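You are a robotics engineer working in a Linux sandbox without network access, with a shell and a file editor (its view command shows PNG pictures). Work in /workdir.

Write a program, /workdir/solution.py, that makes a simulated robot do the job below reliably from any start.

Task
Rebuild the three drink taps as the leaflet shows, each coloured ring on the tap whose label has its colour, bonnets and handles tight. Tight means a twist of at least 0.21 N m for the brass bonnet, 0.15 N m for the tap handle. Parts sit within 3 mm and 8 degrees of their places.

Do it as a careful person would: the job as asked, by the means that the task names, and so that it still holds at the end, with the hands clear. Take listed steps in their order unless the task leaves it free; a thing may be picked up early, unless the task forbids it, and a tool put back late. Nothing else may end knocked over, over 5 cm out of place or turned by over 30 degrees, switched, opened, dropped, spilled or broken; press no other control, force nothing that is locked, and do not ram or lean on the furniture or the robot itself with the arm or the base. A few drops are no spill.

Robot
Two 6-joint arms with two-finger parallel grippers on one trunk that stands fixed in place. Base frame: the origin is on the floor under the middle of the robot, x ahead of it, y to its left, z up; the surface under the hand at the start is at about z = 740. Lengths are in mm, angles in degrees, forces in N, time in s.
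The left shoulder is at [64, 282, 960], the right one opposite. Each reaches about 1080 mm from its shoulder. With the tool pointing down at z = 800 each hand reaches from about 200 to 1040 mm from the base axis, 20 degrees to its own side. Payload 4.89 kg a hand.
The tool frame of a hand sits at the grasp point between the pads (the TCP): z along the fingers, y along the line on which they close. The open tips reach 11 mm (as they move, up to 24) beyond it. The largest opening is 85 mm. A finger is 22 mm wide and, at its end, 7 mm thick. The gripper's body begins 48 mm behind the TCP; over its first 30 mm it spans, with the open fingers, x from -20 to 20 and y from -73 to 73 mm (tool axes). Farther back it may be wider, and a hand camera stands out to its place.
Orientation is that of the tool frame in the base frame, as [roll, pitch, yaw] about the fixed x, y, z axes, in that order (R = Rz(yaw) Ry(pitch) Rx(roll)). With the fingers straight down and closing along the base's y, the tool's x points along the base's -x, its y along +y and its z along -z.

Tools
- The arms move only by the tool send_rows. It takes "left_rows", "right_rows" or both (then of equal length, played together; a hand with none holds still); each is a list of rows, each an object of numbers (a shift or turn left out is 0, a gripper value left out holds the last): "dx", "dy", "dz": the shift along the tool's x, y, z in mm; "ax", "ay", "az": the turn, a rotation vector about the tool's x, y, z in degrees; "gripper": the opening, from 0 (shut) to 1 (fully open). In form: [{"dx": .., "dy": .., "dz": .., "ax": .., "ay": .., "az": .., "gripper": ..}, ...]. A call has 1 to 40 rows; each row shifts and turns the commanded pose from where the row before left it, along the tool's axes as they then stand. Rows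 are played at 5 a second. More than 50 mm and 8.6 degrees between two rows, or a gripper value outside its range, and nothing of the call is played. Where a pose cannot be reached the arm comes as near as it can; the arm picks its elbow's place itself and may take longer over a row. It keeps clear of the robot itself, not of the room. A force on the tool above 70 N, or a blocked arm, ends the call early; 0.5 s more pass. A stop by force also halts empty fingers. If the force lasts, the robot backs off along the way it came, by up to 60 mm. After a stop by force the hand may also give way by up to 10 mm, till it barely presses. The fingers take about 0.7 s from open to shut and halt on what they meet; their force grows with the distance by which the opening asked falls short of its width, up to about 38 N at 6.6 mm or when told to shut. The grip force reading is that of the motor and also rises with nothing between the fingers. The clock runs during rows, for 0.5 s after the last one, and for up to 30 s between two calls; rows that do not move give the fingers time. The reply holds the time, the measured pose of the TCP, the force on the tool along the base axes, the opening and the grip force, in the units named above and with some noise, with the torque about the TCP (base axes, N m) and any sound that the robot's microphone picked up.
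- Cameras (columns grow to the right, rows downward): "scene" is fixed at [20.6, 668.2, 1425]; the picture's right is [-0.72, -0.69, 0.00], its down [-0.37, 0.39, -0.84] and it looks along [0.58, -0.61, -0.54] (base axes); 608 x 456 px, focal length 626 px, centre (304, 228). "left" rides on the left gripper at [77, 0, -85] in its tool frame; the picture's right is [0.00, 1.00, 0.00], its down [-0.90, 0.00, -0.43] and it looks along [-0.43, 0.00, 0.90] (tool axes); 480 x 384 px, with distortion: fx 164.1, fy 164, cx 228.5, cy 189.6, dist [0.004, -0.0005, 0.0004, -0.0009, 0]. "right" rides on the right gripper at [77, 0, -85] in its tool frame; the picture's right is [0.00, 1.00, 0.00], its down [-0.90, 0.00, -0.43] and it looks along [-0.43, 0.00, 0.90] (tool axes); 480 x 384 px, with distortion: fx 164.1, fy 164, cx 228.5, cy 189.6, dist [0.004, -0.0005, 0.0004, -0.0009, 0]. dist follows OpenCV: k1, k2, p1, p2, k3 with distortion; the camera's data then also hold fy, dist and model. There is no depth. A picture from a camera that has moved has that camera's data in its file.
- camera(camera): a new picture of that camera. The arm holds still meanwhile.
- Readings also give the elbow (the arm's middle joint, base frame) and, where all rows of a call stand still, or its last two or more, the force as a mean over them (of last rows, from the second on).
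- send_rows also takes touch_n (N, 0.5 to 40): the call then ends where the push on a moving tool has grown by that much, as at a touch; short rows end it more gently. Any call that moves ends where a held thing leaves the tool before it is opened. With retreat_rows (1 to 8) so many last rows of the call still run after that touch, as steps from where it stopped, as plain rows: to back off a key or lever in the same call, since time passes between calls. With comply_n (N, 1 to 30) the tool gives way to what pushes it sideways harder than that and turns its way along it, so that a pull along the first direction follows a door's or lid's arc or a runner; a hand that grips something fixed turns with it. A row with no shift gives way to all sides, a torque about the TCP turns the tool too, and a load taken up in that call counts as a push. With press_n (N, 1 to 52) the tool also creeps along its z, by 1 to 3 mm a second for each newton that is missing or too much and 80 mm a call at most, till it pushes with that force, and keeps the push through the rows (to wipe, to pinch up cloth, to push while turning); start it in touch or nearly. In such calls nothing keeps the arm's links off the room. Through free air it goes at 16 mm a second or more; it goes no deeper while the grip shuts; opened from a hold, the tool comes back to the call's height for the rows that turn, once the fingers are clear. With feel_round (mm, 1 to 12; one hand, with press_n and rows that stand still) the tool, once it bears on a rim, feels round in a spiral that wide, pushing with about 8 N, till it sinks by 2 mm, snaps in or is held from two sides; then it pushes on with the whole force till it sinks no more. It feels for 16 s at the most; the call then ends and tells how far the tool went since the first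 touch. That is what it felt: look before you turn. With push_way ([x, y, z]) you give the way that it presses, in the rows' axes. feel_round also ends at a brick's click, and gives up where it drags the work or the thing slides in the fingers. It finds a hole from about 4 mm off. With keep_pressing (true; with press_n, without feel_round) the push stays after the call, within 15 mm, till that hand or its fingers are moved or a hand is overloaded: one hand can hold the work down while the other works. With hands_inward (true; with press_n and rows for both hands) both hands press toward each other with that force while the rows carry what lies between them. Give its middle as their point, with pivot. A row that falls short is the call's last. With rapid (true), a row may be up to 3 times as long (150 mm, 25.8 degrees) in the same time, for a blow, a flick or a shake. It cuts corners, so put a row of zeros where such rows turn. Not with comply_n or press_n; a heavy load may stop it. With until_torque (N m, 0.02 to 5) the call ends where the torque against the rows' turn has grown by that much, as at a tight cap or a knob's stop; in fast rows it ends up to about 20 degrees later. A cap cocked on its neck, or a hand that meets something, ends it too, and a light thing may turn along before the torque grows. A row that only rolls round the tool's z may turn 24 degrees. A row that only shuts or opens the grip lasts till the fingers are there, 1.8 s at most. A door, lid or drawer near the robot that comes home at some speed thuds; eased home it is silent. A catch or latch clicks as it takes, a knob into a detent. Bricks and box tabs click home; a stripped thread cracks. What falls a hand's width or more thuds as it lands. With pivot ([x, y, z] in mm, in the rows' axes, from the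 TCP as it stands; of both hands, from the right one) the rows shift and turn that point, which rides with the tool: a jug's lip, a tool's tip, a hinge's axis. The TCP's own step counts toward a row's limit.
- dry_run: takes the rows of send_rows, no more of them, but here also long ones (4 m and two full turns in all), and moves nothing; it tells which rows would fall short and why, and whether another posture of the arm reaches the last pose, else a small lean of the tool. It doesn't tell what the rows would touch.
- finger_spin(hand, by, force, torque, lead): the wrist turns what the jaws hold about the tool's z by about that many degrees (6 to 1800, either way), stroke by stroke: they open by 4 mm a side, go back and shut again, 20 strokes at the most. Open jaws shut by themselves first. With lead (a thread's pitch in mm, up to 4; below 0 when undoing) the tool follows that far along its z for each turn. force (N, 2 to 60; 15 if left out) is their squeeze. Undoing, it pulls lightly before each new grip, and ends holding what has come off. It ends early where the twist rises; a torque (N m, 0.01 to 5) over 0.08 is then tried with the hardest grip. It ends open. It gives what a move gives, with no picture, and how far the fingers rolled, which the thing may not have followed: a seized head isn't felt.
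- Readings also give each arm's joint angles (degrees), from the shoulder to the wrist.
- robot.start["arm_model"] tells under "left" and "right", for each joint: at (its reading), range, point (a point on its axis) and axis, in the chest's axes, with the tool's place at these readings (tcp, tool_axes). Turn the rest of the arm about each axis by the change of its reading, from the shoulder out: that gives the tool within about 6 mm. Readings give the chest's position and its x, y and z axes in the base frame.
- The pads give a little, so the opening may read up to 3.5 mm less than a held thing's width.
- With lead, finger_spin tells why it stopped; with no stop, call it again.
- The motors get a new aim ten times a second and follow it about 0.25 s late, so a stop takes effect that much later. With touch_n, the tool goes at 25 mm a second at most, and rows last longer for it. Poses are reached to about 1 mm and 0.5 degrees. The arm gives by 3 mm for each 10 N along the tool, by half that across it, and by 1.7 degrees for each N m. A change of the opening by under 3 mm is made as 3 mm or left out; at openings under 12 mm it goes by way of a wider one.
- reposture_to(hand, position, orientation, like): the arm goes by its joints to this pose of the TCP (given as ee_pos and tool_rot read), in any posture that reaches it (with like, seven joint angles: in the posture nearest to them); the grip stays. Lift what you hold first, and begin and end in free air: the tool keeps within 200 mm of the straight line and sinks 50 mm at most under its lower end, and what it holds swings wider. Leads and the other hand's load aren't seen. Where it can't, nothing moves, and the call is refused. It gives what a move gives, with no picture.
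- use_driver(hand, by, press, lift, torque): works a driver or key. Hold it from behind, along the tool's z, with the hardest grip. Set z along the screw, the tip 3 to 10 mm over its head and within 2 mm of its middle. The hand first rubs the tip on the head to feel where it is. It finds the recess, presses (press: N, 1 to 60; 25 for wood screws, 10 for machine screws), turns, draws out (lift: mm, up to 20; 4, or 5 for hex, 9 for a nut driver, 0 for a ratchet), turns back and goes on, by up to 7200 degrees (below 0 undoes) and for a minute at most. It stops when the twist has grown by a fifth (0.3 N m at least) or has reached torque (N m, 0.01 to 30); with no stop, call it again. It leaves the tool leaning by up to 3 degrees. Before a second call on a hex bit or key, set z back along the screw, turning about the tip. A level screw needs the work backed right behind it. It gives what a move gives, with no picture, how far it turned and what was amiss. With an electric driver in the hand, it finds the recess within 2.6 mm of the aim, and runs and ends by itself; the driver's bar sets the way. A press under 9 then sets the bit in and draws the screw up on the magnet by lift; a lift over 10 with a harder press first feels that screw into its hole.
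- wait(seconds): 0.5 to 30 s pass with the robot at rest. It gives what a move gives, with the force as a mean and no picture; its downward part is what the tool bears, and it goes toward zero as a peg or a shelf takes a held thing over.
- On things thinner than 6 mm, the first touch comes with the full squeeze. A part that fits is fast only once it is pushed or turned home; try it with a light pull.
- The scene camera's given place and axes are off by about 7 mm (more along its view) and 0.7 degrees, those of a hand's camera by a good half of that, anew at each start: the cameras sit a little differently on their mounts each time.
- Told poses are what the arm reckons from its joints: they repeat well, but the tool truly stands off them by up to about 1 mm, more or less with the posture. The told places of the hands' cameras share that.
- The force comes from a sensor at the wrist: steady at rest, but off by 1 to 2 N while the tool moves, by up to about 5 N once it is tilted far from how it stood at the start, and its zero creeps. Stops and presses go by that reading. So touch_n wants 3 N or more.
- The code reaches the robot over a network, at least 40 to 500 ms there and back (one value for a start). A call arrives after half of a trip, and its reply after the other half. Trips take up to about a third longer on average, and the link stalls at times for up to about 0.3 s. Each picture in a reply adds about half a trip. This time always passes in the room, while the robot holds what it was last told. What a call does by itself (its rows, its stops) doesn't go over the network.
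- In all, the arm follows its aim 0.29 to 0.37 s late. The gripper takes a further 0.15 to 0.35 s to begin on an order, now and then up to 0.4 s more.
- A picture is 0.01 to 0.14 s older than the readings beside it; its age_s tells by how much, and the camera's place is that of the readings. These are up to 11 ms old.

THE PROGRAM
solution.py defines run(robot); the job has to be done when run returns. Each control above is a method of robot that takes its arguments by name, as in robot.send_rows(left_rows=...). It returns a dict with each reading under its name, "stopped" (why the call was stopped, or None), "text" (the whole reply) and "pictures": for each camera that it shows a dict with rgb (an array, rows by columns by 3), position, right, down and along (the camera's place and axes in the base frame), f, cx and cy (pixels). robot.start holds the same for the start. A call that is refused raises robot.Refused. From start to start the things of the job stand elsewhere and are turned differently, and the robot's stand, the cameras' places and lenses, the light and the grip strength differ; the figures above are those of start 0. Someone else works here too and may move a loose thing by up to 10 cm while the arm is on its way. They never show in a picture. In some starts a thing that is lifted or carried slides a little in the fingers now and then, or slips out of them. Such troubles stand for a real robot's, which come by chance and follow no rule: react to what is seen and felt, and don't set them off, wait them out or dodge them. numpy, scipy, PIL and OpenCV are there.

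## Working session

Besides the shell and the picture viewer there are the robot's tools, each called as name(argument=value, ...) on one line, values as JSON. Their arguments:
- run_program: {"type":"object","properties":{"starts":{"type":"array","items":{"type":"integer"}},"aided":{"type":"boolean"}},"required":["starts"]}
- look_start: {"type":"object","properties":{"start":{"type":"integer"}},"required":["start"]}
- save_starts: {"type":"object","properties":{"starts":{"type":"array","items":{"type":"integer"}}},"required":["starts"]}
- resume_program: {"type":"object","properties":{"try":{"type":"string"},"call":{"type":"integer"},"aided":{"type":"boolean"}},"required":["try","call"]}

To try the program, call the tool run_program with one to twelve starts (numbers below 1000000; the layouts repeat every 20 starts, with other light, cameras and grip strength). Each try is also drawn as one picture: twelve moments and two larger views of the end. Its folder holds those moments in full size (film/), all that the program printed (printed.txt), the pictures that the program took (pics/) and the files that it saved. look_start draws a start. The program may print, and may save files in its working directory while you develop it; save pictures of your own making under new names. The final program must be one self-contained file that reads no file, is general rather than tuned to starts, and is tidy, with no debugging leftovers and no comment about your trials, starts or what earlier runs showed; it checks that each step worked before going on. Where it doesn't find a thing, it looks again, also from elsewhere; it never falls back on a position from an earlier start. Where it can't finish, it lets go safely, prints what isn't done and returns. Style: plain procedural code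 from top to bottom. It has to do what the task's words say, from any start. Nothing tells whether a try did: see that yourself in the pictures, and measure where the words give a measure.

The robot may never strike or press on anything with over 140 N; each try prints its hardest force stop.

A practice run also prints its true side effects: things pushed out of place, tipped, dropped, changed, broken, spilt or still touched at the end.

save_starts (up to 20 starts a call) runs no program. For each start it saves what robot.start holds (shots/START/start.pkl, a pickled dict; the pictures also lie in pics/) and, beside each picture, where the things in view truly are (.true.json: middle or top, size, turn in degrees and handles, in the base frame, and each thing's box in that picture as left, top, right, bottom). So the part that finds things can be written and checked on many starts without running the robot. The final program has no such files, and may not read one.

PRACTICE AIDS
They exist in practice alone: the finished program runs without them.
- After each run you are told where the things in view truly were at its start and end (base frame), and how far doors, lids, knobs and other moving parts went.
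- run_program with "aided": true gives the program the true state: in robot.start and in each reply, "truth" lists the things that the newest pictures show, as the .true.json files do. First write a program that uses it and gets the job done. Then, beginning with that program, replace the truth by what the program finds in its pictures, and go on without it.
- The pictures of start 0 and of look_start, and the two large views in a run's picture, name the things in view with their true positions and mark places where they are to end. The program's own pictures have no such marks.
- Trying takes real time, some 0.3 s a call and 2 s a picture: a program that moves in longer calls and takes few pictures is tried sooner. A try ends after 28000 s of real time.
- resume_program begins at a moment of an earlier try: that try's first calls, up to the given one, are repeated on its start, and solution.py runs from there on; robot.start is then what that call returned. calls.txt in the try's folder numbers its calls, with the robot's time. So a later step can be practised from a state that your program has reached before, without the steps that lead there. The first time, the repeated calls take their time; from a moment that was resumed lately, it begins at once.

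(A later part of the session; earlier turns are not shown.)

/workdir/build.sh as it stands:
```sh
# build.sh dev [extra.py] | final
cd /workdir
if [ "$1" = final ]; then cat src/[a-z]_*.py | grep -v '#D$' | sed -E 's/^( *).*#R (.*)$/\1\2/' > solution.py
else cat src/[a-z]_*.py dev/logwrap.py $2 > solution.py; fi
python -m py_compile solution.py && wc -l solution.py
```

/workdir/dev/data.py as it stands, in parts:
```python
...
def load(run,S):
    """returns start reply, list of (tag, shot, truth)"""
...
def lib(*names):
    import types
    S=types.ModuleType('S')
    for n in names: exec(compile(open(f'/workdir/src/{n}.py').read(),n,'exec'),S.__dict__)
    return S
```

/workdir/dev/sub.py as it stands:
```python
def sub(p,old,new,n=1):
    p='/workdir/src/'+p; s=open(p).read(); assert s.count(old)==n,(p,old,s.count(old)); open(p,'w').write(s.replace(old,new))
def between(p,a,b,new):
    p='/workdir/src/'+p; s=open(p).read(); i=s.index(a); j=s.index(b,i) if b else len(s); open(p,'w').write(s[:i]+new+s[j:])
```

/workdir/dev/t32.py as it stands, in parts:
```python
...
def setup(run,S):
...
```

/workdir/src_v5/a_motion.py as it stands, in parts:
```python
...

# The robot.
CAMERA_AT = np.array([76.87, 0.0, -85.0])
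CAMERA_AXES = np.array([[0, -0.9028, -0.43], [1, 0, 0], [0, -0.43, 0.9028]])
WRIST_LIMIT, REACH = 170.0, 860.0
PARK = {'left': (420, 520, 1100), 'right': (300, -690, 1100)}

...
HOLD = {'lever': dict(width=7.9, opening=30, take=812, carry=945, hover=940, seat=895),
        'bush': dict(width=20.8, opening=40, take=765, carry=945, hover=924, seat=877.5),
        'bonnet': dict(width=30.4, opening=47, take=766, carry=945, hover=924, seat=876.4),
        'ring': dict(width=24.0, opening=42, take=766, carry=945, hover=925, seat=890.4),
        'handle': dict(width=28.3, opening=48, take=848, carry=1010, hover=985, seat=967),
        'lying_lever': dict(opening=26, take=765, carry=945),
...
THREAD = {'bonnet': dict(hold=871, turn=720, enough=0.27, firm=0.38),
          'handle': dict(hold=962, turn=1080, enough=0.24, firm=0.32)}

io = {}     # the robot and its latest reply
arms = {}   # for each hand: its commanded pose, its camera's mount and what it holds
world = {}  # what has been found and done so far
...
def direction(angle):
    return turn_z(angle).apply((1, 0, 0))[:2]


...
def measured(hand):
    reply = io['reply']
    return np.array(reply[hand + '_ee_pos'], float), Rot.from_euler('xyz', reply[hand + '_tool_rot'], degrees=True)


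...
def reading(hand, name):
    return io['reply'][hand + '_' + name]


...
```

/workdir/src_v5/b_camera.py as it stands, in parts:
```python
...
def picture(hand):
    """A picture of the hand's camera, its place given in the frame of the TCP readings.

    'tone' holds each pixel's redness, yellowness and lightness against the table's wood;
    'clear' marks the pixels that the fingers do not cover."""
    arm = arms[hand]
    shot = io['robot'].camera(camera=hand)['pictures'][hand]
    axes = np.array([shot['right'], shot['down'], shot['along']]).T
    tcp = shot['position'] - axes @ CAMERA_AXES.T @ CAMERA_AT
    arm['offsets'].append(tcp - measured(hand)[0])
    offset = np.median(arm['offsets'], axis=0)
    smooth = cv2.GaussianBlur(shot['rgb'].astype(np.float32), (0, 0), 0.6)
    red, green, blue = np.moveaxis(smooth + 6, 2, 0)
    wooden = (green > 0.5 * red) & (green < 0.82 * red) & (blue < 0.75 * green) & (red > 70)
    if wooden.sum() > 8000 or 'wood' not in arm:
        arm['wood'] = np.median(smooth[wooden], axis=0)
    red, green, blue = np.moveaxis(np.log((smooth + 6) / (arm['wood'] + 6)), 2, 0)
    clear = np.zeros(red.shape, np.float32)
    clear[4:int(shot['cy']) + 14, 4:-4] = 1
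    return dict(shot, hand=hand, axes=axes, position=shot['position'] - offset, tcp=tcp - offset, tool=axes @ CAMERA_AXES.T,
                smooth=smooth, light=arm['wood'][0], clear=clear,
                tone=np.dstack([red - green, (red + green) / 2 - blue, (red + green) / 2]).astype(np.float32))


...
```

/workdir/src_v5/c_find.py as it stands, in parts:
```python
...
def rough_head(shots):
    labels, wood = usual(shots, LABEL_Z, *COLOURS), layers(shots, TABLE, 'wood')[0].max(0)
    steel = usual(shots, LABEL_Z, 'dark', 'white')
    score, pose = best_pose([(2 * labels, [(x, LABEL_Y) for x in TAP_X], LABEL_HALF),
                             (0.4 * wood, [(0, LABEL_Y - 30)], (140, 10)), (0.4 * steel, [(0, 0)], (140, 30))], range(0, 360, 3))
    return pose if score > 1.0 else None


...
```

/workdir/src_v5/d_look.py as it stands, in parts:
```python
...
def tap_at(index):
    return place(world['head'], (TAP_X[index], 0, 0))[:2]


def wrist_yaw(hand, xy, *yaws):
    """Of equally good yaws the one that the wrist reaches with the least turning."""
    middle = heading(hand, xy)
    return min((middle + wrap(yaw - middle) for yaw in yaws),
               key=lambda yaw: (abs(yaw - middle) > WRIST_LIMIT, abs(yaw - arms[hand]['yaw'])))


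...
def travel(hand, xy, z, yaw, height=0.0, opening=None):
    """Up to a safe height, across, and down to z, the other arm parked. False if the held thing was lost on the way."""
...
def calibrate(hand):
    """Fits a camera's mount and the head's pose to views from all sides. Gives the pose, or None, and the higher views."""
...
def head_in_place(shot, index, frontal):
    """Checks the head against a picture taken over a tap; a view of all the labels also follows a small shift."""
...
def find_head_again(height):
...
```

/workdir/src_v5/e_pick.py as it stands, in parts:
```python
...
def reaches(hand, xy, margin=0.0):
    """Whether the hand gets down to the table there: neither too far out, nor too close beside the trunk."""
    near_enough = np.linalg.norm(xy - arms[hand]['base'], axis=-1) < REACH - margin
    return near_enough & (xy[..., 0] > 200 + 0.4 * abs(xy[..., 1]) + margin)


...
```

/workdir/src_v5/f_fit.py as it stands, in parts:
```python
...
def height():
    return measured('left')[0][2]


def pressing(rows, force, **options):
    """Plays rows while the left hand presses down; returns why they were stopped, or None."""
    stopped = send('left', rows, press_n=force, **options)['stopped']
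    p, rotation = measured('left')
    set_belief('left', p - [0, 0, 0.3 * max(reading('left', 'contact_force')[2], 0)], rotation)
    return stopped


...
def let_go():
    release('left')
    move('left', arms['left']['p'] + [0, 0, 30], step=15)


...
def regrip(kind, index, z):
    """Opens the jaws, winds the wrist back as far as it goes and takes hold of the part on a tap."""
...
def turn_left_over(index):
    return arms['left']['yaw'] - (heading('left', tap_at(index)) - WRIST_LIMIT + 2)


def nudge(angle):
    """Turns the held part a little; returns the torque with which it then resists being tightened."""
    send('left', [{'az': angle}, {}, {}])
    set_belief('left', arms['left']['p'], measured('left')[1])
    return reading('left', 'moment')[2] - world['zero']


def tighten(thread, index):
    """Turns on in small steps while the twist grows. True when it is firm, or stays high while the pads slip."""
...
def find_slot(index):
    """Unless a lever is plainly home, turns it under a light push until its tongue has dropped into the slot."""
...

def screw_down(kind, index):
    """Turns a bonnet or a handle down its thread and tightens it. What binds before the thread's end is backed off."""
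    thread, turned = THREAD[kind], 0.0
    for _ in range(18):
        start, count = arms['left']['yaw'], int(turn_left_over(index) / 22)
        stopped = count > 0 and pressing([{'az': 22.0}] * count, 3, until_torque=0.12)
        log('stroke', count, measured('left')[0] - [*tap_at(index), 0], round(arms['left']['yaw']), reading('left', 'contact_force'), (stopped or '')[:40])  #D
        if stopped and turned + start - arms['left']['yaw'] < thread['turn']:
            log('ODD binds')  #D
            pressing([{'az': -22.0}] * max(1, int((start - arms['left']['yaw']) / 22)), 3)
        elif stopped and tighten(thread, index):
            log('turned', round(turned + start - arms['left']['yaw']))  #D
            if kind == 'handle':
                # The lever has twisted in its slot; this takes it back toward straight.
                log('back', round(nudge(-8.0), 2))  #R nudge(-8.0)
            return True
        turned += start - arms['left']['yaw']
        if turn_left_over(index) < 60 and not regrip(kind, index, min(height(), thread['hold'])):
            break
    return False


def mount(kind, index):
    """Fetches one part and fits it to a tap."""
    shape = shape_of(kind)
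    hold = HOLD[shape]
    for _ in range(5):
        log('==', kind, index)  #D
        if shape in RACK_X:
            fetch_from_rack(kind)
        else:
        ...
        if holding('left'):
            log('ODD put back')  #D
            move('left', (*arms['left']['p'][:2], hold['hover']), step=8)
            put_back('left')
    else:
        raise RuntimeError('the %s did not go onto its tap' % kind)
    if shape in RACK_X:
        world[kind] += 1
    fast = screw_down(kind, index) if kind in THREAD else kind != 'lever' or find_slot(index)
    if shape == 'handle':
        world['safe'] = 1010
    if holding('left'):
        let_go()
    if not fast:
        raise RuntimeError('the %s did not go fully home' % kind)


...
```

```bash
cd /workdir/dev && cat > t37.py <<'EOF'
from t32 import *
np.set_printoptions(suppress=True,linewidth=200,precision=2)
S=lib('a_motion','b_camera','c_find','d_look'); S.log=print
run='/workdir/runs/045_start517'
shots=setup(run,S)
print('offset', np.median(S.arms['left']['offsets'],0), np.percentile(S.arms['left']['offsets'],[0,100],axis=0).tolist())
for i,(t,s,tr) in enumerate(shots):
    h=[x for x in (tr or []) if x['name']=='tap head']
    if i<28 or (t and ('take' in t or 'glide' in t or 'way' in t)) and i<70:
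        near=[(x['name'],(np.array(x['centre'][:2])-s['tcp'][:2]).round(1).tolist(),x['centre'][2]) for x in (tr or []) if np.hypot(*(np.array(x['centre'][:2])-s['tcp'][:2]))<8 and x['name']!='tap lever']
        print(i,s['hand'][0],s['tcp'].round(1),round(np.degrees(np.arctan2(-s['tool'][1,0],-s['tool'][0,0]))),s['age_s'],[(x['centre'][:2],x.get('turn',x.get('yaw'))) for x in h],near)
print([x for x in shots[6][2] if x['name']=='tap head'])
EOF
python t37.py | cut -c1-220; grep -hE "\] calibrated|right calibrated" ../runs/042_*/log.txt | sed -E 's/^\[[^]]*\]//; s/ +/ /g; s/([0-9]\.[0-9]{2})[0-9]+/\1/g' | paste - - | cut -c1-200
```

```text
offset [ 2.25  0.24 -5.3 ] [[-3.540275244399936, -2.7512274312000216, -5.653506114800052], [2.9803625723999403, 3.6126931283999966, -4.946597575600094]]
0 l [ 519.4  320.1 1030.2] 0 0.047 [([610.0, 47.0], -98.0)] []
1 l [ 760.2  319.6 1030.2] 0 0.023 [([610.0, 47.0], -98.0)] []
2 l [ 780.   60. 1030.] 0 0.022 [([610.0, 47.0], -98.0)] []
3 l [ 689.7 -140.9 1030.4] -25 0.018 [([610.0, 47.0], -98.0)] []
4 l [ 489.9 -250.7 1030.6] -20 0.028 [([610.0, 47.0], -98.0)] []
5 l [ 520.6   30.2 1030.3] 0 0.023 [([610.0, 47.0], -98.0)] []
6 l [584.9  45.1 959.4] 171 0.026 [([610.0, 47.0], -98.0)] []
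7 l [587.1  42.1 959.8] -99 0.015 [([610.0, 47.0], -98.0)] []
8 l [589.6  45.2 960.5] -9 0.038 [([610.0, 47.0], -98.0)] []
9 l [587.8  48.1 960.3] 81 0.047 [([610.0, 47.0], -98.0)] []
10 l [574.1 -41.2 925.3] 81 0.015 [([610.0, 47.0], -98.0)] []
11 l [601.4 136.6 925. ] 81 0.03 [([610.0, 47.0], -98.0)] []
12 l [603.8 133.1 925.4] -9 0.017 [([610.0, 47.0], -98.0)] []
13 l [572.3 -46.9 924.3] -99 0.03 [([610.0, 47.0], -98.0)] []
14 l [584.3  45.3 924.7] 171 0.021 [([610.0, 47.0], -98.0)] []
15 l [602.2 130.6 925.3] -99 0.022 [([610.0, 47.0], -98.0)] []
16 l [723.9 222.9 959.8] -76 0.02 [([610.0, 47.0], -98.0)] []
17 r [588.1  50.  959.5] -98 0.042 [([610.0, 47.0], -98.0)] []
18 r [587.4  49.6 959.6] -8 0.041 [([610.0, 47.0], -98.0)] []
19 r [587.2  49.5 960.6] 82 0.031 [([610.0, 47.0], -98.0)] []
20 r [587.   49.6 959.7] 172 0.03 [([610.0, 47.0], -98.0)] []
21 r [575.9 -39.  924.6] 172 0.018 [([610.0, 47.0], -98.0)] []
22 r [599.1 139.7 926.1] 172 0.039 [([610.0, 47.0], -98.0)] []
23 r [599.7 139.  924.9] 82 0.02 [([610.0, 47.0], -98.0)] []
24 r [575.2 -39.2 925.2] -8 0.044 [([610.0, 47.0], -98.0)] []
25 r [586.8  49.7 924.6] -98 0.041 [([610.0, 47.0], -98.0)] []
26 r [599.1 139.2 924.9] -8 0.045 [([610.0, 47.0], -98.0)] []
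27 l [683.8 378.8 959.5] 106 0.029 [([610.0, 47.0], -98.0)] []
29 l [599.  142.3 939.5] 82 0.018 [([610.0, 47.0], -98.0)] []
33 l [600.7 142.1 939.8] 82 0.015 [([610.0, 47.0], -98.0)] []
36 l [589.5  52.5 939.8] 82 0.031 [([610.0, 47.0], -98.0)] []
39 l [577.1 -37.  939.6] 82 0.043 [([610.0, 47.0], -98.0)] []
41 l [603.7 138.8 923.8] -8 0.044 [([610.0, 47.0], -98.0)] [('nylon bush', [-1.7, 1.2], 903.0)]
43 l [603.5 137.8 924.1] -8 0.046 [([610.0, 47.0], -98.0)] [('nylon bush', [-1.5, 0.2], 903.0)]
45 l [590.2  49.5 924.2] -7 0.026 [([610.0, 47.0], -98.0)] [('nylon bush', [-2.2, 0.5], 903.0)]
47 l [ 586.9 -195.4  801.3] -10 0.041 [([610.0, 47.0], -98.0)] [('nylon bush', [-1.9, 0.4], 744.0)]
48 l [578.1 -39.4 924.3] -8 0.042 [([610.0, 47.0], -98.0)] [('nylon bush', [-1.1, 0.4], 904.0)]
50 l [602.3 138.9 924. ] -7 0.04 [([610.0, 47.0], -98.0)] [('nylon bush', [-0.3, 0.1], 856.0), ('brass bonnet', [-0.3, 0.1], 908.0)]
52 l [589.2  50.  925. ] -8 0.036 [([610.0, 47.0], -98.0)] [('nylon bush', [0.8, -1.0], 856.0), ('brass bonnet', [1.8, 0.0], 909.0)]
54 l [ 553.  -220.3  801.7] -8 0.034 [([611.0, 47.0], -98.0)] [('brass bonnet', [2.0, 0.3], 750.0)]
55 l [576.1 -38.4 923.3] -8 0.044 [([611.0, 47.0], -98.0)] [('nylon bush', [2.9, -1.6], 856.0), ('brass bonnet', [2.9, -0.6], 908.0)]
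57 l [601.3 137.8 925.6] -8 0.02 [([607.0, 47.0], -100.0)] [('blue ring', [0.7, 0.2], 907.0), ('nylon bush', [0.7, 1.2], 856.0), ('brass bonnet', [0.7, 1.2], 854.0)]
59 l [584.6  50.2 924.5] -9 0.022 [([607.0, 47.0], -100.0)] [('red ring', [0.4, -0.2], 906.0), ('nylon bush', [3.4, -0.2], 856.0), ('brass bonnet', [2.4, -0.2], 854.0)]
61 l [570.2 -38.2 924.9] -10 0.041 [([607.0, 47.0], -100.0)] [('nylon bush', [1.8, 0.2], 856.0), ('yellow ring', [2.8, 0.2], 905.0), ('brass bonnet', [1.8, 0.2], 854.0)]
64 l [600.7 139.2 984.8] -9 0.024 [([607.0, 47.0], -100.0)] [('blue ring', [2.3, -0.2], 872.0), ('nylon bush', [1.3, -0.2], 856.0), ('tap handle', [-1.7, -0.2], 947.0), ('brass bonnet', [1.3, -0.2], 854.0)]
67 l [585.3  50.6 986.1] -9 0.017 [([607.0, 47.0], -100.0)] [('red ring', [1.7, -0.6], 872.0), ('nylon bush', [1.7, -0.6], 856.0), ('brass bonnet', [1.7, -0.6], 854.0), ('tap handle', [-0.3, -0.6], 948.0)]
[{'name': 'tap head', 'centre': [610.0, 47.0, 796.0], 'size': [290.0, 160.0, 112.0], 'yaw': -98.0, 'tilt': 0, 'foot_top_z': [740.0, 852.0]}]
 calibrated [632.59 101.67 273.7 ] 0.80 [-0.09 0.06 0.1 0.42 -0.91 -0.34]	 right calibrated [633.3 100.71 273.66] 0.80 [ 0.03 -0.17 0.21 5.85 2.43 -3.11]
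 calibrated [580.32 42.94 347.14] 0.83 [-0.09 0.01 -0.12 -0.69 -0.88 2.36]	 right calibrated [579.53 42.86 347.15] 0.81 [-0.13 0.36 -0.05 -1.29 -1.59 5.12]
 calibrated [491.25 -28.91 185.5 ] 0.79 [ 0.01 -0.11 -0.2 0.26 3.36 2.72]	 right calibrated [491.04 -28.46 185.49] 0.79 [-0.38 0.22 0.45 -0.54 -3.69 -4.41]
 calibrated [611.22 22.95 79.23] 0.77 [-0.15 -0.23 0.07 4.64 -2.19 1.3 ]	 right calibrated [610.62 24.05 79.27] 0.75 [-0.31 -0.18 0.27 1.93 2.6 1.92]
 calibrated [574.21 61.75 268.34] 0.80 [-0.1 0.09 -0.25 -0.66 -1.37 6.43]	 right calibrated [574.28 61.74 268.37] 0.78 [ 0.05 0.15 0.47 1.74 3.26 -1.63]
 calibrated [535.11 15.2 12.4 ] 0.77 [-0.08 0.15 -0.04 -2.09 -1.54 -1.89]	 right calibrated [534.7 15.44 12.48] 0.75 [ 0.03 0.46 -0.56 -1.86 -2.91 0.24]
 calibrated [650.23 90.04 269.96] 0.79 [-0.19 0.07 0.32 1.68 -2.23 2.94]	 right calibrated [650.2 89.93 269.98] 0.80 [-0.5 -0.29 0.01 2.6 -2.63 -3.29]
 calibrated [520.64 27.36 167.62] 0.79 [-0.01 0.02 -0.35 0.93 1.49 -1.9 ]	 right calibrated [520.04 28.22 167.66] 0.72 [ 0.18 0.37 -0.09 -3.98 0.98 -7.79]
 calibrated [748.12 42.62 273.34] 0.77 [-0.16 -0.17 -0.3 -2.36 0.39 -8.8 ]	 right calibrated [748.39 43.47 273.35] 0.76 [-0.32 -0.43 0.12 1.04 -0.14 -3.79]
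 calibrated [576.23 12. 355.81] 0.79 [-0.14 -0.13 0.17 1.15 -1.04 6.57]	 right calibrated [575.99 12. 355.8 ] 0.74 [-0.27 0.08 -0.51 3.2 3.36 7.82]
```

```bash
cd /workdir/dev && cat > t38.py <<'EOF'
# told camera place against the TCP reading of the same reply: base-fixed and tool-fixed parts
import pickle,glob,numpy as np
from scipy.spatial.transform import Rotation as Rot
np.set_printoptions(suppress=True,linewidth=220,precision=2)
CA=np.array([[0,-0.9028,-0.43],[1,0,0],[0,-0.43,0.9028]]); AT=np.array([76.87,0,-85])
seen=set()
for p in sorted(glob.glob('/workdir/runs/04*/log.pkl')+glob.glob('/workdir/runs/03[3-9]*/log.pkl'),reverse=True):
    n=int(p.split('start')[1].split('/')[0])
    if n in seen: continue
    seen.add(n); log=pickle.load(open(p,'rb')); line=f'{n:4d}'
    for hand in ('left','right'):
        A=[];B=[];R=[];last=log[0][2];own=0
        for name,kw,r in log[1:]:
            if name=='note': continue
            if name=='camera' and kw['camera']==hand:
                s=r['pictures'][hand]; ax=np.array([s['right'],s['down'],s['along']]).T; tool=ax@CA.T
                q=r if hand+'_ee_pos' in r else last; own+=q is r
                B.append(np.array(s['position'])-tool@AT-np.array(q[hand+'_ee_pos'])); A.append(np.c_[np.eye(3)[:,:2],tool])
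                R.append(Rot.from_matrix(Rot.from_euler('xyz',q[hand+'_tool_rot'],degrees=True).as_matrix().T@tool).as_rotvec(degrees=True))
            elif name!='camera': last=r
        if len(A)<8: continue
        x=np.linalg.lstsq(np.vstack(A),np.concatenate(B),rcond=None)[0]; res=np.vstack(A)@x-np.concatenate(B)
        line+=f' | {hand[0]} base {x[:2]} tool {x[2:]} rms {res.std():.2f} rot {np.median(R,0)}'
    print(line.replace('  ',' '),own)
EOF
python t38.py | head -48
```

```text
 517 | l base [-0.41 0.4 ] tool [-3.  0.07 5.28] rms 0.16 rot [ 0.01 -0.04 -0.06] | r base [-0.16 0.08] tool [ 0.  0.04 -0.46] rms 0.15 rot [-0.  -0.02 -0.07] 0
 454 | l base [ 0.07 -0.63] tool [-0.06 0.1 -0.66] rms 0.15 rot [ 0.03 -0.05 -0.07] | r base [ 0.12 -0.29] tool [-0.06 0.08 -0.32] rms 0.15 rot [ 0.02 -0.03 -0.08] 0
 448 | l base [0.2 0.46] tool [ 1.22 -0.1  0.02] rms 0.16 rot [ 0.01 -0.02 0.04] | r base [0.04 0.21] tool [-0.07 -0.05 -0.35] rms 0.16 rot [-0.  -0.02 0.05] 0
 445 | l base [ 0.38 -0.55] tool [-0.05 0.07 -0.95] rms 0.15 rot [-0.02 -0.02 -0.06] | r base [ 0.22 -0.13] tool [-0.04 0.1 -0.62] rms 0.15 rot [-0.  -0.02 -0.06] 0
 441 | l base [-0.15 0.48] tool [-0.08 0.11 -0.77] rms 0.15 rot [ 0.03 -0.01 -0.08] | r base [-0.16 0.09] tool [-0.03 0.12 -0.47] rms 0.16 rot [-0.02 -0.  -0.09] 0
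 434 | l base [-0.62 -0.07] tool [ 0.  -0.01 -0.91] rms 0.16 rot [-0.03 -0.06 0.02] | r base [-0.26 -0.06] tool [-0.05 -0.07 -0.61] rms 0.14 rot [-0.  -0.01 0.03] 0
 433 | l base [0.58 0.03] tool [-0.08 0.04 -0.64] rms 0.15 rot [ 0.01 -0.03 -0.07] | r base [ 0.21 -0.02] tool [-0.06 0.19 -0.38] rms 0.13 rot [-0.  -0.04 -0.07] 0
 432 | l base [-0.1  0.46] tool [-0.07 -0.02 -0.7 ] rms 0.15 rot [-0.01 -0.03 0.01] | r base [-0.13 0.17] tool [-0.03 -0.01 -0.38] rms 0.14 rot [-0.03 -0.02 -0.01] 0
 430 | l base [ 0.37 -0.72] tool [-0.07 -0.05 -1.05] rms 0.16 rot [ 0.03 -0.06 0.01] | r base [ 0.35 -0.34] tool [-0.05 0.06 -0.67] rms 0.14 rot [ 0.  -0.03 0.01] 0
 428 | l base [0.61 0.47] tool [-0.03 -0.07 -0.92] rms 0.14 rot [ 0.03 -0.06 0.04] | r base [0.2 0.32] tool [-0.  -0.  -0.56] rms 0.13 rot [ 0.02 -0.01 0.06] 0
 425 | l base [0.54 0.46] tool [-0.06 0.03 -0.98] rms 0.15 rot [-0.01 -0.04 -0. ] | r base [0.09 0.36] tool [-0.1 -0.04 -0.64] rms 0.10 rot [-0.01 -0.04 -0.03] 0
 424 | l base [0.64 0.1 ] tool [-0.04 0.05 -0.83] rms 0.18 rot [ 0.02 -0.01 -0.04] | r base [0.33 0.23] tool [-0.03 0.1 -0.48] rms 0.14 rot [ 0.12 -0.01 -0.03] 0
 423 | l base [-0.67 0.47] tool [-0.08 0.07 -1.09] rms 0.15 rot [ 0.  -0.02 -0.03] | r base [-0.41 0.07] tool [-0.12 0.04 -0.69] rms 0.15 rot [ 0.01 -0.01 -0. ] 0
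 421 | l base [-0.49 0.51] tool [-0.01 -0.01 -1.07] rms 0.18 rot [ 0.03 -0.02 -0.01] | r base [-0.31 0.04] tool [ 0.01 0.01 -0.79] rms 0.17 rot [-0.02 -0.  0.01] 0
 420 | l base [-0.13 -0.79] tool [-0.05 -0.01 -0.9 ] rms 0.16 rot [ 0.05 0.03 -0.02] | r base [-0.02 -0.4 ] tool [-0.08 0.08 -0.59] rms 0.14 rot [ 0.06 -0.04 -0.02] 0
 419 | l base [-0.68 -0.07] tool [-0.06 0.1 -1.07] rms 0.15 rot [ 0.01 -0.03 -0.05] | r base [-0.22 -0.21] tool [-0.05 0.02 -0.75] rms 0.16 rot [-0.01 0.  -0.04] 0
 418 | l base [0.08 0.68] tool [-0.03 0.01 -0.71] rms 0.16 rot [-0.04 -0.04 -0.03] | r base [-0.16 0.27] tool [ 0.02 -0.01 -0.45] rms 0.17 rot [-0.01 -0.02 0.02] 0
 417 | l base [ 0.63 -0.5 ] tool [-0.09 0.02 -1.21] rms 0.16 rot [-0.02 -0.02 0.01] | r base [ 0.3 -0.02] tool [-0.01 0.  -0.76] rms 0.15 rot [-0.01 -0.04 -0. ] 0
 416 | l base [0.66 0.27] tool [-0.24 -0.04 -0.58] rms 0.17 rot [-0.01 -0.04 0.03] | r base [0.33 0.3 ] tool [-0.07 -0.06 -0.62] rms 0.15 rot [-0.02 -0.02 0.03] 0
 415 | l base [-0.53 0.54] tool [-0.06 0.06 -1.07] rms 0.16 rot [-0.02 0.03 -0.04] | r base [-0.45 0.1 ] tool [-0.46 0.12 0.13] rms 0.14 rot [-0.04 -0.03 -0. ] 0
 414 | l base [-0.92 -0.03] tool [-0.06 -0.12 -1.03] rms 0.16 rot [-0.05 0.02 0.09] | r base [-0.5 -0.17] tool [-0.16 -0.08 -0.83] rms 0.17 rot [ 0.  -0.05 0.1 ] 0
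 413 | l base [-0.52 0.46] tool [-0.06 0.  -0.78] rms 0.14 rot [-0.01 -0.02 0.01] | r base [-0.32 0.16] tool [-0.11 -0.08 -0.5 ] rms 0.18 rot [-0.01 -0.02 -0.01] 0
 412 | l base [0.03 0.58] tool [-0.05 -0.14 -0.82] rms 0.15 rot [-0.01 -0.01 0.1 ] | r base [-0.13 0.23] tool [-0.04 -0.11 -0.54] rms 0.16 rot [ 0.  -0.02 0.09] 0
 411 | l base [-0.71 0.42] tool [-0.08 -0.03 -1.09] rms 0.15 rot [-0.03 0.01 0.02] | r base [-0.43 0.04] tool [-0.03 -0.06 -0.8 ] rms 0.18 rot [-0.04 -0.09 0.03] 0
 410 | l base [ 0.51 -0.46] tool [-0.07 0.03 -0.79] rms 0.16 rot [ 0.02 -0.03 -0.01] | r base [ 0.35 -0.19] tool [-0.17 0.  -0.58] rms 0.16 rot [-0.01 -0.  -0.02] 0
 409 | l base [-0.59 -0.09] tool [-0.08 -0.03 -0.79] rms 0.18 rot [ 0.07 -0.05 0.02] | r base [-0.22 -0.24] tool [-0.02 -0.06 -0.56] rms 0.15 rot [ 0.07 -0.05 0.04] 0
 408 | l base [-0.61 -0.21] tool [-0.05 -0.01 -0.6 ] rms 0.17 rot [-0.02 0.01 0. ] | r base [-0.29 -0.11] tool [-0.06 0.08 -0.48] rms 0.16 rot [-0.01 -0.03 0.01] 0
 407 | l base [-0.29 0.52] tool [-0.06 -0.02 -0.65] rms 0.16 rot [-0.02 -0.07 0.02] | r base [-0.12 0.13] tool [-0.02 0.05 -0.4 ] rms 0.13 rot [-0.04 -0.05 -0. ] 0
 406 | l base [ 0.12 -0.51] tool [-0.04 -0.05 -0.69] rms 0.14 rot [-0.  -0.02 0.06] | r base [ 0.08 -0.26] tool [-0.01 -0.14 -0.46] rms 0.13 rot [ 0.01 -0.01 0.08] 0
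 405 | l base [ 0.67 -0.34] tool [-0.04 -0.15 -0.97] rms 0.16 rot [ 0.  -0.03 0.09] | r base [ 0.33 -0.13] tool [-0.14 -0.13 -0.62] rms 0.14 rot [-0.01 -0.  0.11] 0
 403 | l base [ 0.85 -0.09] tool [-0.05 -0.06 -1.1 ] rms 0.15 rot [ 0.01 -0.02 0.03] | r base [0.36 0.08] tool [-0.01 0.02 -0.67] rms 0.14 rot [-0.02 -0.01 0.03] 0
 402 | l base [0.47 0.56] tool [-0.06 -0.  -0.9 ] rms 0.16 rot [ 0.01 -0.05 0.01] | r base [0.22 0.25] tool [-0.01 -0.09 -0.6 ] rms 0.15 rot [0.01 0.01 0.03] 0
 401 | l base [-0.72 0.31] tool [-0.02 0.08 -1.03] rms 0.17 rot [-0.01 -0.01 -0.03] | r base [-0.41 0.02] tool [-0.01 0.07 -0.61] rms 0.12 rot [-0.02 -0.02 -0.01] 0
 400 | l base [-0.53 -0.47] tool [-0.06 0.06 -1.01] rms 0.15 rot [-0.01 -0.02 -0.01] | r base [-0.17 -0.22] tool [-0.09 0.06 -0.6 ] rms 0.13 rot [ 0.  0.  -0.02] 0
 311 | l base [0.49 0.74] tool [-0.07 -0.03 -1.19] rms 0.16 rot [-0.02 -0.05 0.05] | r base [0.11 0.4 ] tool [-0.04 -0.03 -0.77] rms 0.17 rot [ 0.01 -0.  0.03] 0
 309 | l base [-0.48 0.3 ] tool [-0.08 -0.08 -0.81] rms 0.15 rot [0.03 0.  0.05] | r base [-0.28 0.06] tool [-0.06 -0.06 -0.49] rms 0.13 rot [ 0.  -0.04 0.07] 0
 304 | l base [0.04 0.35] tool [-0.06 -0.05 -0.54] rms 0.17 rot [-0.03 0.03 0.04] | r base [0.01 0.14] tool [-0.11 0.03 -0.31] rms 0.16 rot [-0.02 0.04 0.03] 0
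 254 | l base [-0.38 -0.25] tool [-0.03 -0.01 -0.68] rms 0.17 rot [ 0.06 -0.03 0.02] | r base [-0.05 -0.16] tool [-0.09 -0.02 -0.44] rms 0.16 rot [ 0.  -0.02 0. ] 0
 253 | l base [-0.17 0.66] tool [-0.07 -0.04 -0.85] rms 0.14 rot [-0.02 -0.02 0.04] | r base [-0.21 0.32] tool [-0.04 -0.07 -0.55] rms 0.13 rot [-0.01 0.  0.03] 0
 248 | l base [-0.12 0.47] tool [-0.05 -0.02 -0.67] rms 0.15 rot [0.05 0.01 0.01] | r base [-0.04 0.08] tool [-0.08 0.03 -0.45] rms 0.16 rot [0.01 0.02 0. ] 0
 247 | l base [ 0.22 -0.74] tool [-0.06 -0.07 -0.99] rms 0.16 rot [ 0.  -0.02 0.08] | r base [ 0.32 -0.31] tool [-0.03 -0.1 -0.64] rms 0.16 rot [-0.  -0.01 0.08] 0
 234 | l base [-0.15 -0.39] tool [-0.06 0.05 -0.62] rms 0.16 rot [ 0.01 -0.06 -0.04] | r base [ 0.04 -0.18] tool [-0.11 0.12 -0.27] rms 0.15 rot [ 0.  -0.01 -0.05] 0
 233 | l base [ 0.47 -0.22] tool [-0.04 -0.05 -0.82] rms 0.16 rot [-0.04 -0.01 0.06] | r base [0.2 0.11] tool [-0.09 -0.08 -0.45] rms 0.16 rot [-0.03 -0.  0.07] 0
 232 | l base [-0.65 0.15] tool [-0.06 0.04 -0.55] rms 0.17 rot [ 0.04 -0.03 -0.04] | r base [-0.32 0.04] tool [-0.06 0.01 -0.3 ] rms 0.16 rot [-0.  -0.03 -0. ] 0
 231 | l base [0.59 0.32] tool [-0.04 -0.07 -0.79] rms 0.16 rot [ 0.02 -0.07 0.06] | r base [0.21 0.15] tool [ 1.18 -0.07 0.04] rms 0.18 rot [ 0.  -0.02 0.07] 0
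 230 | l base [0.6 0.42] tool [-0.04 -0.01 -0.88] rms 0.17 rot [ 0.01 -0.04 -0.03] | r base [0.25 0.2 ] tool [ 0.01 0.01 -0.59] rms 0.12 rot [ 0.01 -0.02 -0. ] 0
 228 | l base [0.51 0.38] tool [-0.07 -0.06 -0.76] rms 0.15 rot [ 0.03 -0.1  0.04] | r base [0.19 0.39] tool [-0.03 -0.01 -0.54] rms 0.18 rot [ 0.05 -0.06 0.05] 0
 227 | l base [-0.52 0.19] tool [-0.05 0.04 -0.78] rms 0.15 rot [ 0.02 -0.03 -0.03] | r base [-0.32 0.01] tool [-0.04 0.06 -0.58] rms 0.17 rot [ 0.01 -0.02 -0.03] 0Exception ignored on flushing sys.stdout:
BrokenPipeError: [Errno 32] Broken pipe
```

```bash
cd /workdir/dev && grep -nE "CAMERA_AXES|'tool'|offsets|CAMERA_AT" ../src/*.py | cut -c1-170; cat > t39.py <<'EOF'
import glob,re,numpy as np
np.set_printoptions(suppress=True,linewidth=220,precision=2)
num=lambda s:[float(x) for x in re.findall(r'-?\d+\.?\d*(?:e-?\d+)?',s)]
rows=[];inh=[]
for p in sorted(glob.glob('/workdir/runs/04[25]*/log.txt')+glob.glob('/workdir/runs/03[3-5]*/log.txt')):
    kind=None;k=0
    for l in open(p):
        t=l.split('] ',1)[-1]
        if t.startswith('=='): kind=t.split()[-2]; k=0
        if t.startswith('in hand') and kind=='bonnet': inh.append((p[14:26],num(t)[2]))
        if t.startswith('stroke'):
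            v=num(t.split('stopped')[0]); rows.append((p[14:26],kind,k,np.hypot(v[1],v[2]),np.hypot(v[5],v[6]))); k+=1
for kind in ('bonnet','handle'):
    for first in (1,0):
        a=np.array([r[3:] for r in rows if r[1]==kind and (r[2]==0)==first and '517' not in r[0]])
        print(kind,'first' if first else 'later',len(a),'drift',np.percentile(a[:,0],[50,90,99,100]),'force',np.percentile(a[:,1],[50,90,99,100]))
print([(r[0][-3:],r[1][0],r[2],round(float(r[3]),1),round(float(r[4]))) for r in rows if r[3]>3 or r[4]>9])
print(np.percentile([abs(x[1]) for x in inh],[50,90,99,100]))
EOF
python t39.py
```

```text
../src/a_motion.py:15:CAMERA_AT = np.array([76.87, 0.0, -85.0])
../src/a_motion.py:16:CAMERA_AXES = np.array([[0, -0.9028, -0.43], [1, 0, 0], [0, -0.43, 0.9028]])
../src/a_motion.py:140:        arms[hand] = dict(base=base, aside=aside, mount=np.zeros(6), offsets=[], held=None)
../src/b_camera.py:13:    tcp = shot['position'] - axes @ CAMERA_AXES.T @ CAMERA_AT
../src/b_camera.py:14:    arm['offsets'].append(tcp - measured(hand)[0])
../src/b_camera.py:15:    offset = np.median(arm['offsets'], axis=0)
../src/b_camera.py:24:    return dict(shot, hand=hand, axes=axes, position=shot['position'] - offset, tcp=tcp - offset, tool=axes @ CAMERA_AXES.T,
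../src/d_look.py:139:        shot = look('left', before[:2] + CAMERA_AT[0] * direction(yaw), 960, yaw)
../src/e_pick.py:272:    views = [(at + CAMERA_AT[0] * direction(yaw), z, yaw) for z in (776, 795, 850, world['safe'])
bonnet first 99 drift [0.57 1.11 1.59 1.73] force [3.09 6.19 8.04 8.68]
bonnet later 316 drift [0.59 1.24 2.61 6.01] force [ 1.03  3.95  9.17 11.6 ]
handle first 99 drift [0.52 1.6  2.94 2.95] force [1.3  3.   4.94 5.6 ]
handle later 423 drift [0.43 1.04 1.79 2.34] force [1.02 2.15 3.72 5.11]
[('225', 'b', 1, 6.0, 8), ('225', 'b', 2, 1.4, 11), ('225', 'b', 3, 4.0, 4), ('432', 'b', 2, 1.9, 9), ('432', 'b', 3, 0.7, 10), ('432', 'b', 3, 0.5, 12), ('517', 'b', 0, 4.0, 13), ('517', 'b', 1, 4.8, 0), ('517', 'b', 2, 6.0, 2), ('517', 'b', 3, 5.7, 1), ('517', 'b', 4, 2.2, 18), ('517', 'b', 5, 4.8, 6), ('517', 'b', 6, 3.0, 5), ('517', 'b', 0, 3.9, 13), ('517', 'b', 1, 8.0, 13), ('517', 'b', 2, 7.0, 12), ('517', 'b', 3, 6.8, 2), ('517', 'h', 0, 3.7, 5)]
[0.55 1.18 1.93 6.53]
```

```bash
cd /workdir/dev && python - <<'EOF'
from sub import *
sub('a_motion.py','''# The robot.
CAMERA_AT = np.array([76.87, 0.0, -85.0])
CAMERA_AXES = np.array([[0, -0.9028, -0.43], [1, 0, 0], [0, -0.43, 0.9028]])
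WRIST_LIMIT, REACH = 170.0, 860.0
''','''# The robot: how far a hand's camera stands out beside it, how far the wrist turns either way and the arm reaches.
CAMERA_OUT, WRIST_LIMIT, REACH = 77.0, 170.0, 860.0
''')
sub('a_motion.py',"mount=np.zeros(6), offsets=[], held=None","mount=np.zeros(6), held=None")
sub('a_motion.py','''          'handle': dict(hold=962, turn=1080, enough=0.24, firm=0.32)}
''','''          'handle': dict(hold=962, turn=1080, enough=0.24, firm=0.32)}
# A hand that is pulled this far aside while turning is not on the tap's axis.
DRIFT = 3.0
''')
sub('b_camera.py',"its place given in the frame of the TCP readings.","which rides with the TCP as the arm reads it.")
sub('b_camera.py','''    tcp = shot['position'] - axes @ CAMERA_AXES.T @ CAMERA_AT
    arm['offsets'].append(tcp - measured(hand)[0])
    offset = np.median(arm['offsets'], axis=0)
''','''    tcp = measured(hand)[0]
    position = tcp + axes @ arm.setdefault('camera_at', axes.T @ (shot['position'] - tcp))
''')
sub('b_camera.py','''    return dict(shot, hand=hand, axes=axes, position=shot['position'] - offset, tcp=tcp - offset, tool=axes @ CAMERA_AXES.T,
                smooth=smooth, light=arm['wood'][0], clear=clear,
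''','''    return dict(shot, hand=hand, axes=axes, position=position, tcp=tcp, smooth=smooth, light=arm['wood'][0], clear=clear,
''')
sub('d_look.py','CAMERA_AT[0]','CAMERA_OUT')
sub('e_pick.py','CAMERA_AT[0]','CAMERA_OUT')
between('f_fit.py','def screw_down','def mount','''def find_tap_again(kind, index):
    """Lets go of the part on a tap, measures the head anew and comes back over the part."""
    hover = HOLD[kind]['hover']
    let_go()
    travel('left', tap_at(index), hover, wrist_yaw('left', tap_at(index), world['head'][2] + 90))
    if not head_in_place(picture('left'), index, True):
        find_head_again(hover + 85)
    travel('left', tap_at(index), hover, None)


def screw_down(kind, index):
    """Turns a bonnet or a handle down its thread and tightens it. What binds before the thread's end is backed off."""
    thread, turned = THREAD[kind], 0.0
    for _ in range(18):
        start, count = arms['left']['yaw'], int(turn_left_over(index) / 22)
        stopped = count > 0 and pressing([{'az': 22.0}] * count, 3, until_torque=0.12)
        log('stroke', count, measured('left')[0] - [*tap_at(index), 0], round(arms['left']['yaw']), reading('left', 'contact_force'), (stopped or '')[:40])  #D
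        pulled = np.hypot(*(measured('left')[0][:2] - tap_at(index))) > DRIFT
        if stopped and not pulled:
            if turned + start - arms['left']['yaw'] < thread['turn']:
                log('ODD binds')  #D
                pressing([{'az': -22.0}] * max(1, int((start - arms['left']['yaw']) / 22)), 3)
            elif tighten(thread, index):
                log('turned', round(turned + start - arms['left']['yaw']))  #D
                if kind == 'handle':
                    # The lever has twisted in its slot; this takes it back toward straight.
                    log('back', round(nudge(-8.0), 2))  #R nudge(-8.0)
                return True
        turned += start - arms['left']['yaw']
        z = min(height(), thread['hold'])
        if pulled:
            log('ODD pulled')  #D
            find_tap_again(kind, index)
        if (pulled or turn_left_over(index) < 60) and not regrip(kind, index, z):
            break
    return False


''')
sub('f_fit.py','''    fast = screw_down(kind, index) if kind in THREAD else kind != 'lever' or find_slot(index)
    if shape == 'handle':
        world['safe'] = 1010
''','''    if shape == 'handle':
        world['safe'] = HOLD['handle']['carry']
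    fast = screw_down(kind, index) if kind in THREAD else kind != 'lever' or find_slot(index)
''')
EOF
grep -n "'tool'" ../src/*.py; cat > t40.py <<'EOF'
# calibration of both cameras, replayed, with the old and the new source
from t32 import *
from multiprocessing import Pool
import types
def one(a):
    run,src=a
    S=types.ModuleType('S')
    for n in ('a_motion','b_camera','c_find','d_look'): exec(compile(open(f'/workdir/{src}/{n}.py').read(),n,'exec'),S.__dict__)
    S.log=lambda *a:None
    shots=[s for t,s,tr in setup(run,S)]; out=[]
    if shots[6]['tcp'][2]>970 or shots[17]['hand']!='right': return None
    S.world['head']=S.rough_head(shots[:6])
    for hand,ss in (('left',shots[6:16]),('right',shots[17:27])):
        it=iter(ss); S.look=lambda *a:next(it); S.picture=lambda h:next(it); S.travel=lambda *a,**k:None
        S.arms[hand]['mount']=np.zeros(6); got=[]; S.log=lambda *a:got.append(a)
        pose,_=S.calibrate(hand); out.append((got[-1][1],got[-1][2],len(got)))
        if hand=='left': S.world['head']=pose
    return run[-3:],np.hypot(*(out[0][0]-out[1][0])[:2]),out[0][1],out[1][1],out[0][2]+out[1][2],out[0][0]
if __name__=='__main__':
    runs=['/workdir/runs/045_start517','/workdir/runs/043_start448']+[p[:-8] for p in sorted(glob.glob('/workdir/runs/042_*/log.pkl')+glob.glob('/workdir/runs/035_*/log.pkl'))]
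    for src in ('src_v5','src'):
        with Pool(2) as P: res=[r for r in P.map(one,[(r,src) for r in runs]) if r]
        a=np.array([r[1:5] for r in res]); print(src,len(a),'517:',res[0][1:], '448:',round(res[1][1],2))
        print('  left-right gap',np.percentile(a[1:,0],[50,90,100]).round(2),'share',np.percentile(a[:,1:3],[0,50]).round(2),'tries',a[:,3].max())
EOF
time python t40.py
```

```text
src_v5 24 517: (np.float64(2.8653781886275107), np.float64(0.8067915690866511), np.float64(0.8152834008097166), 2, array([587.29281999,  50.02433234, 262.26585848])) 448: 1.05
  left-right gap [0.69 1.09 1.24] share [0.71 0.79] tries 3.0
src 24 517: (np.float64(0.22909761049116473), np.float64(0.810304449648712), np.float64(0.8269230769230769), 2, array([590.01256779,  50.01456067, 262.22997094])) 448: 0.18
  left-right gap [0.58 1.06 1.21] share [0.71 0.79] tries 3.0
real	1m30.142s
user	2m52.344s
sys	0m5.244s
```

```bash
cd /workdir && cat > dev/x12.py <<'EOF'
# off-centre grips and a wrong head pose on purpose
real_pick=pick; real_screw=screw_down
def pick(hand,kind,xy,*a):
    if hand=='left' and kind=='bonnet': xy=xy+np.random.choice([-4.5,4.5,3.0])*direction(arms[hand]['yaw'])
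    return real_pick(hand,kind,xy,*a)
def screw_down(kind,index):
    if kind=='handle': world['head']=world['head']+[(4,0,0),(0,-5,0),(8,6,0)][index]
    return real_screw(kind,index)
EOF
sh build.sh dev dev/x12.py
```

```text
1451 solution.py
```

run_program(starts=[517,526], aided=true)

```text
start 517: the program ran to its end; ended at 1146 s after 593 calls; force stops 0; side effects: none; picture: runs/046_start517/film.png
truly, at the start (base frame, mm): tap head middle [610.0, 47.0, 796.0], turned -98.0 degrees; tap lever middle [657.0, 257.0, 777.0], turned -75.0 degrees; nylon bush middle [735.0, -123.0, 744.0], turned 4.0 degrees; blue ring middle [559.0, -138.0, 747.0], turned -76.0 degrees; tap lever middle [715.0, 273.0, 777.0], turned -75.0 degrees; nylon bush middle [396.0, -277.0, 744.0], turned 15.0 degrees; red ring middle [644.0, -158.0, 747.0], turned -147.0 degrees; tap lever middle [773.0, 289.0, 777.0], turned -75.0 degrees; nylon bush middle [480.0, -237.0, 744.0], turned 120.0 degrees; yellow ring middle [413.0, 74.0, 747.0], turned 78.0 degrees; brass bonnet middle [550.0, -283.0, 750.0], turned 68.0 degrees; tap handle middle [641.0, 315.0, 810.0], turned 105.0 degrees; brass bonnet middle [489.0, 239.0, 750.0], turned -68.0 degrees; tap handle middle [699.0, 331.0, 810.0], turned 105.0 degrees; brass bonnet middle [630.0, -306.0, 750.0], turned 66.0 degrees; tap handle middle [757.0, 347.0, 810.0], turned 105.0 degrees
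truly, at the end (base frame, mm): tap head middle [611.0, 48.0, 796.0], turned -98.0 degrees; blue ring middle [605.0, 140.0, 872.0], turned -78.0 degrees; red ring middle [591.0, 51.0, 872.0], turned 139.0 degrees; yellow ring middle [578.0, -38.0, 872.0], turned 85.0 degrees; brass bonnet middle [592.0, 51.0, 854.0], turned 60.0 degrees; tap handle middle [605.0, 140.0, 925.0], turned -46.0 degrees; brass bonnet middle [605.0, 140.0, 854.0], turned -78.0 degrees; tap handle middle [592.0, 51.0, 925.0], turned -34.0 degrees; brass bonnet middle [578.0, -38.0, 854.0], turned 66.0 degrees; tap handle middle [578.0, -38.0, 925.0], turned -50.0 degrees; catch cup middle [515.0, 660.0, 769.0], turned -90.0 degrees

start 526: the program ran to its end; ended at 1306 s after 669 calls; force stops 0; side effects: none; picture: runs/046_start526/film.png
truly, at the start (base frame, mm): tap head middle [647.0, -12.0, 796.0], turned -103.0 degrees; tap lever middle [562.0, 229.0, 777.0], turned -69.0 degrees; nylon bush middle [735.0, -216.0, 744.0], turned 95.0 degrees; blue ring middle [471.0, -267.0, 747.0], turned 113.0 degrees; tap lever middle [618.0, 250.0, 777.0], turned -69.0 degrees; nylon bush middle [389.0, -158.0, 744.0], turned -107.0 degrees; red ring middle [480.0, -72.0, 747.0], turned 61.0 degrees; tap lever middle [674.0, 272.0, 777.0], turned -69.0 degrees; nylon bush middle [451.0, -149.0, 744.0], turned 68.0 degrees; yellow ring middle [369.0, -99.0, 747.0], turned -131.0 degrees; brass bonnet middle [648.0, -307.0, 750.0], turned 37.0 degrees; tap handle middle [541.0, 285.0, 810.0], turned 111.0 degrees; brass bonnet middle [665.0, -396.0, 750.0], turned 110.0 degrees; tap handle middle [597.0, 306.0, 810.0], turned 111.0 degrees; brass bonnet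 middle [557.0, -296.0, 750.0], turned -68.0 degrees; tap handle middle [653.0, 328.0, 810.0], turned 111.0 degrees
truly, at the end (base frame, mm): tap head middle [642.0, -10.0, 796.0], turned -105.0 degrees; blue ring middle [646.0, 83.0, 872.0], turned 111.0 degrees; red ring middle [623.0, -4.0, 872.0], turned 59.0 degrees; yellow ring middle [599.0, -91.0, 872.0], turned -132.0 degrees; brass bonnet middle [623.0, -4.0, 854.0], turned 20.0 degrees; tap handle middle [646.0, 83.0, 925.0], turned -36.0 degrees; brass bonnet middle [599.0, -91.0, 854.0], turned 107.0 degrees; tap handle middle [623.0, -4.0, 925.0], turned -47.0 degrees; brass bonnet middle [646.0, 83.0, 854.0], turned -73.0 degrees; tap handle middle [600.0, -91.0, 925.0], turned -42.0 degrees; catch cup middle [515.0, 560.0, 769.0], turned -90.0 degrees; thumb nut middle [515.0, 640.0, 747.0], turned 90.0 degrees; ring burr middle [590.0, 705.0, 754.0], turned -90.0 degrees
```

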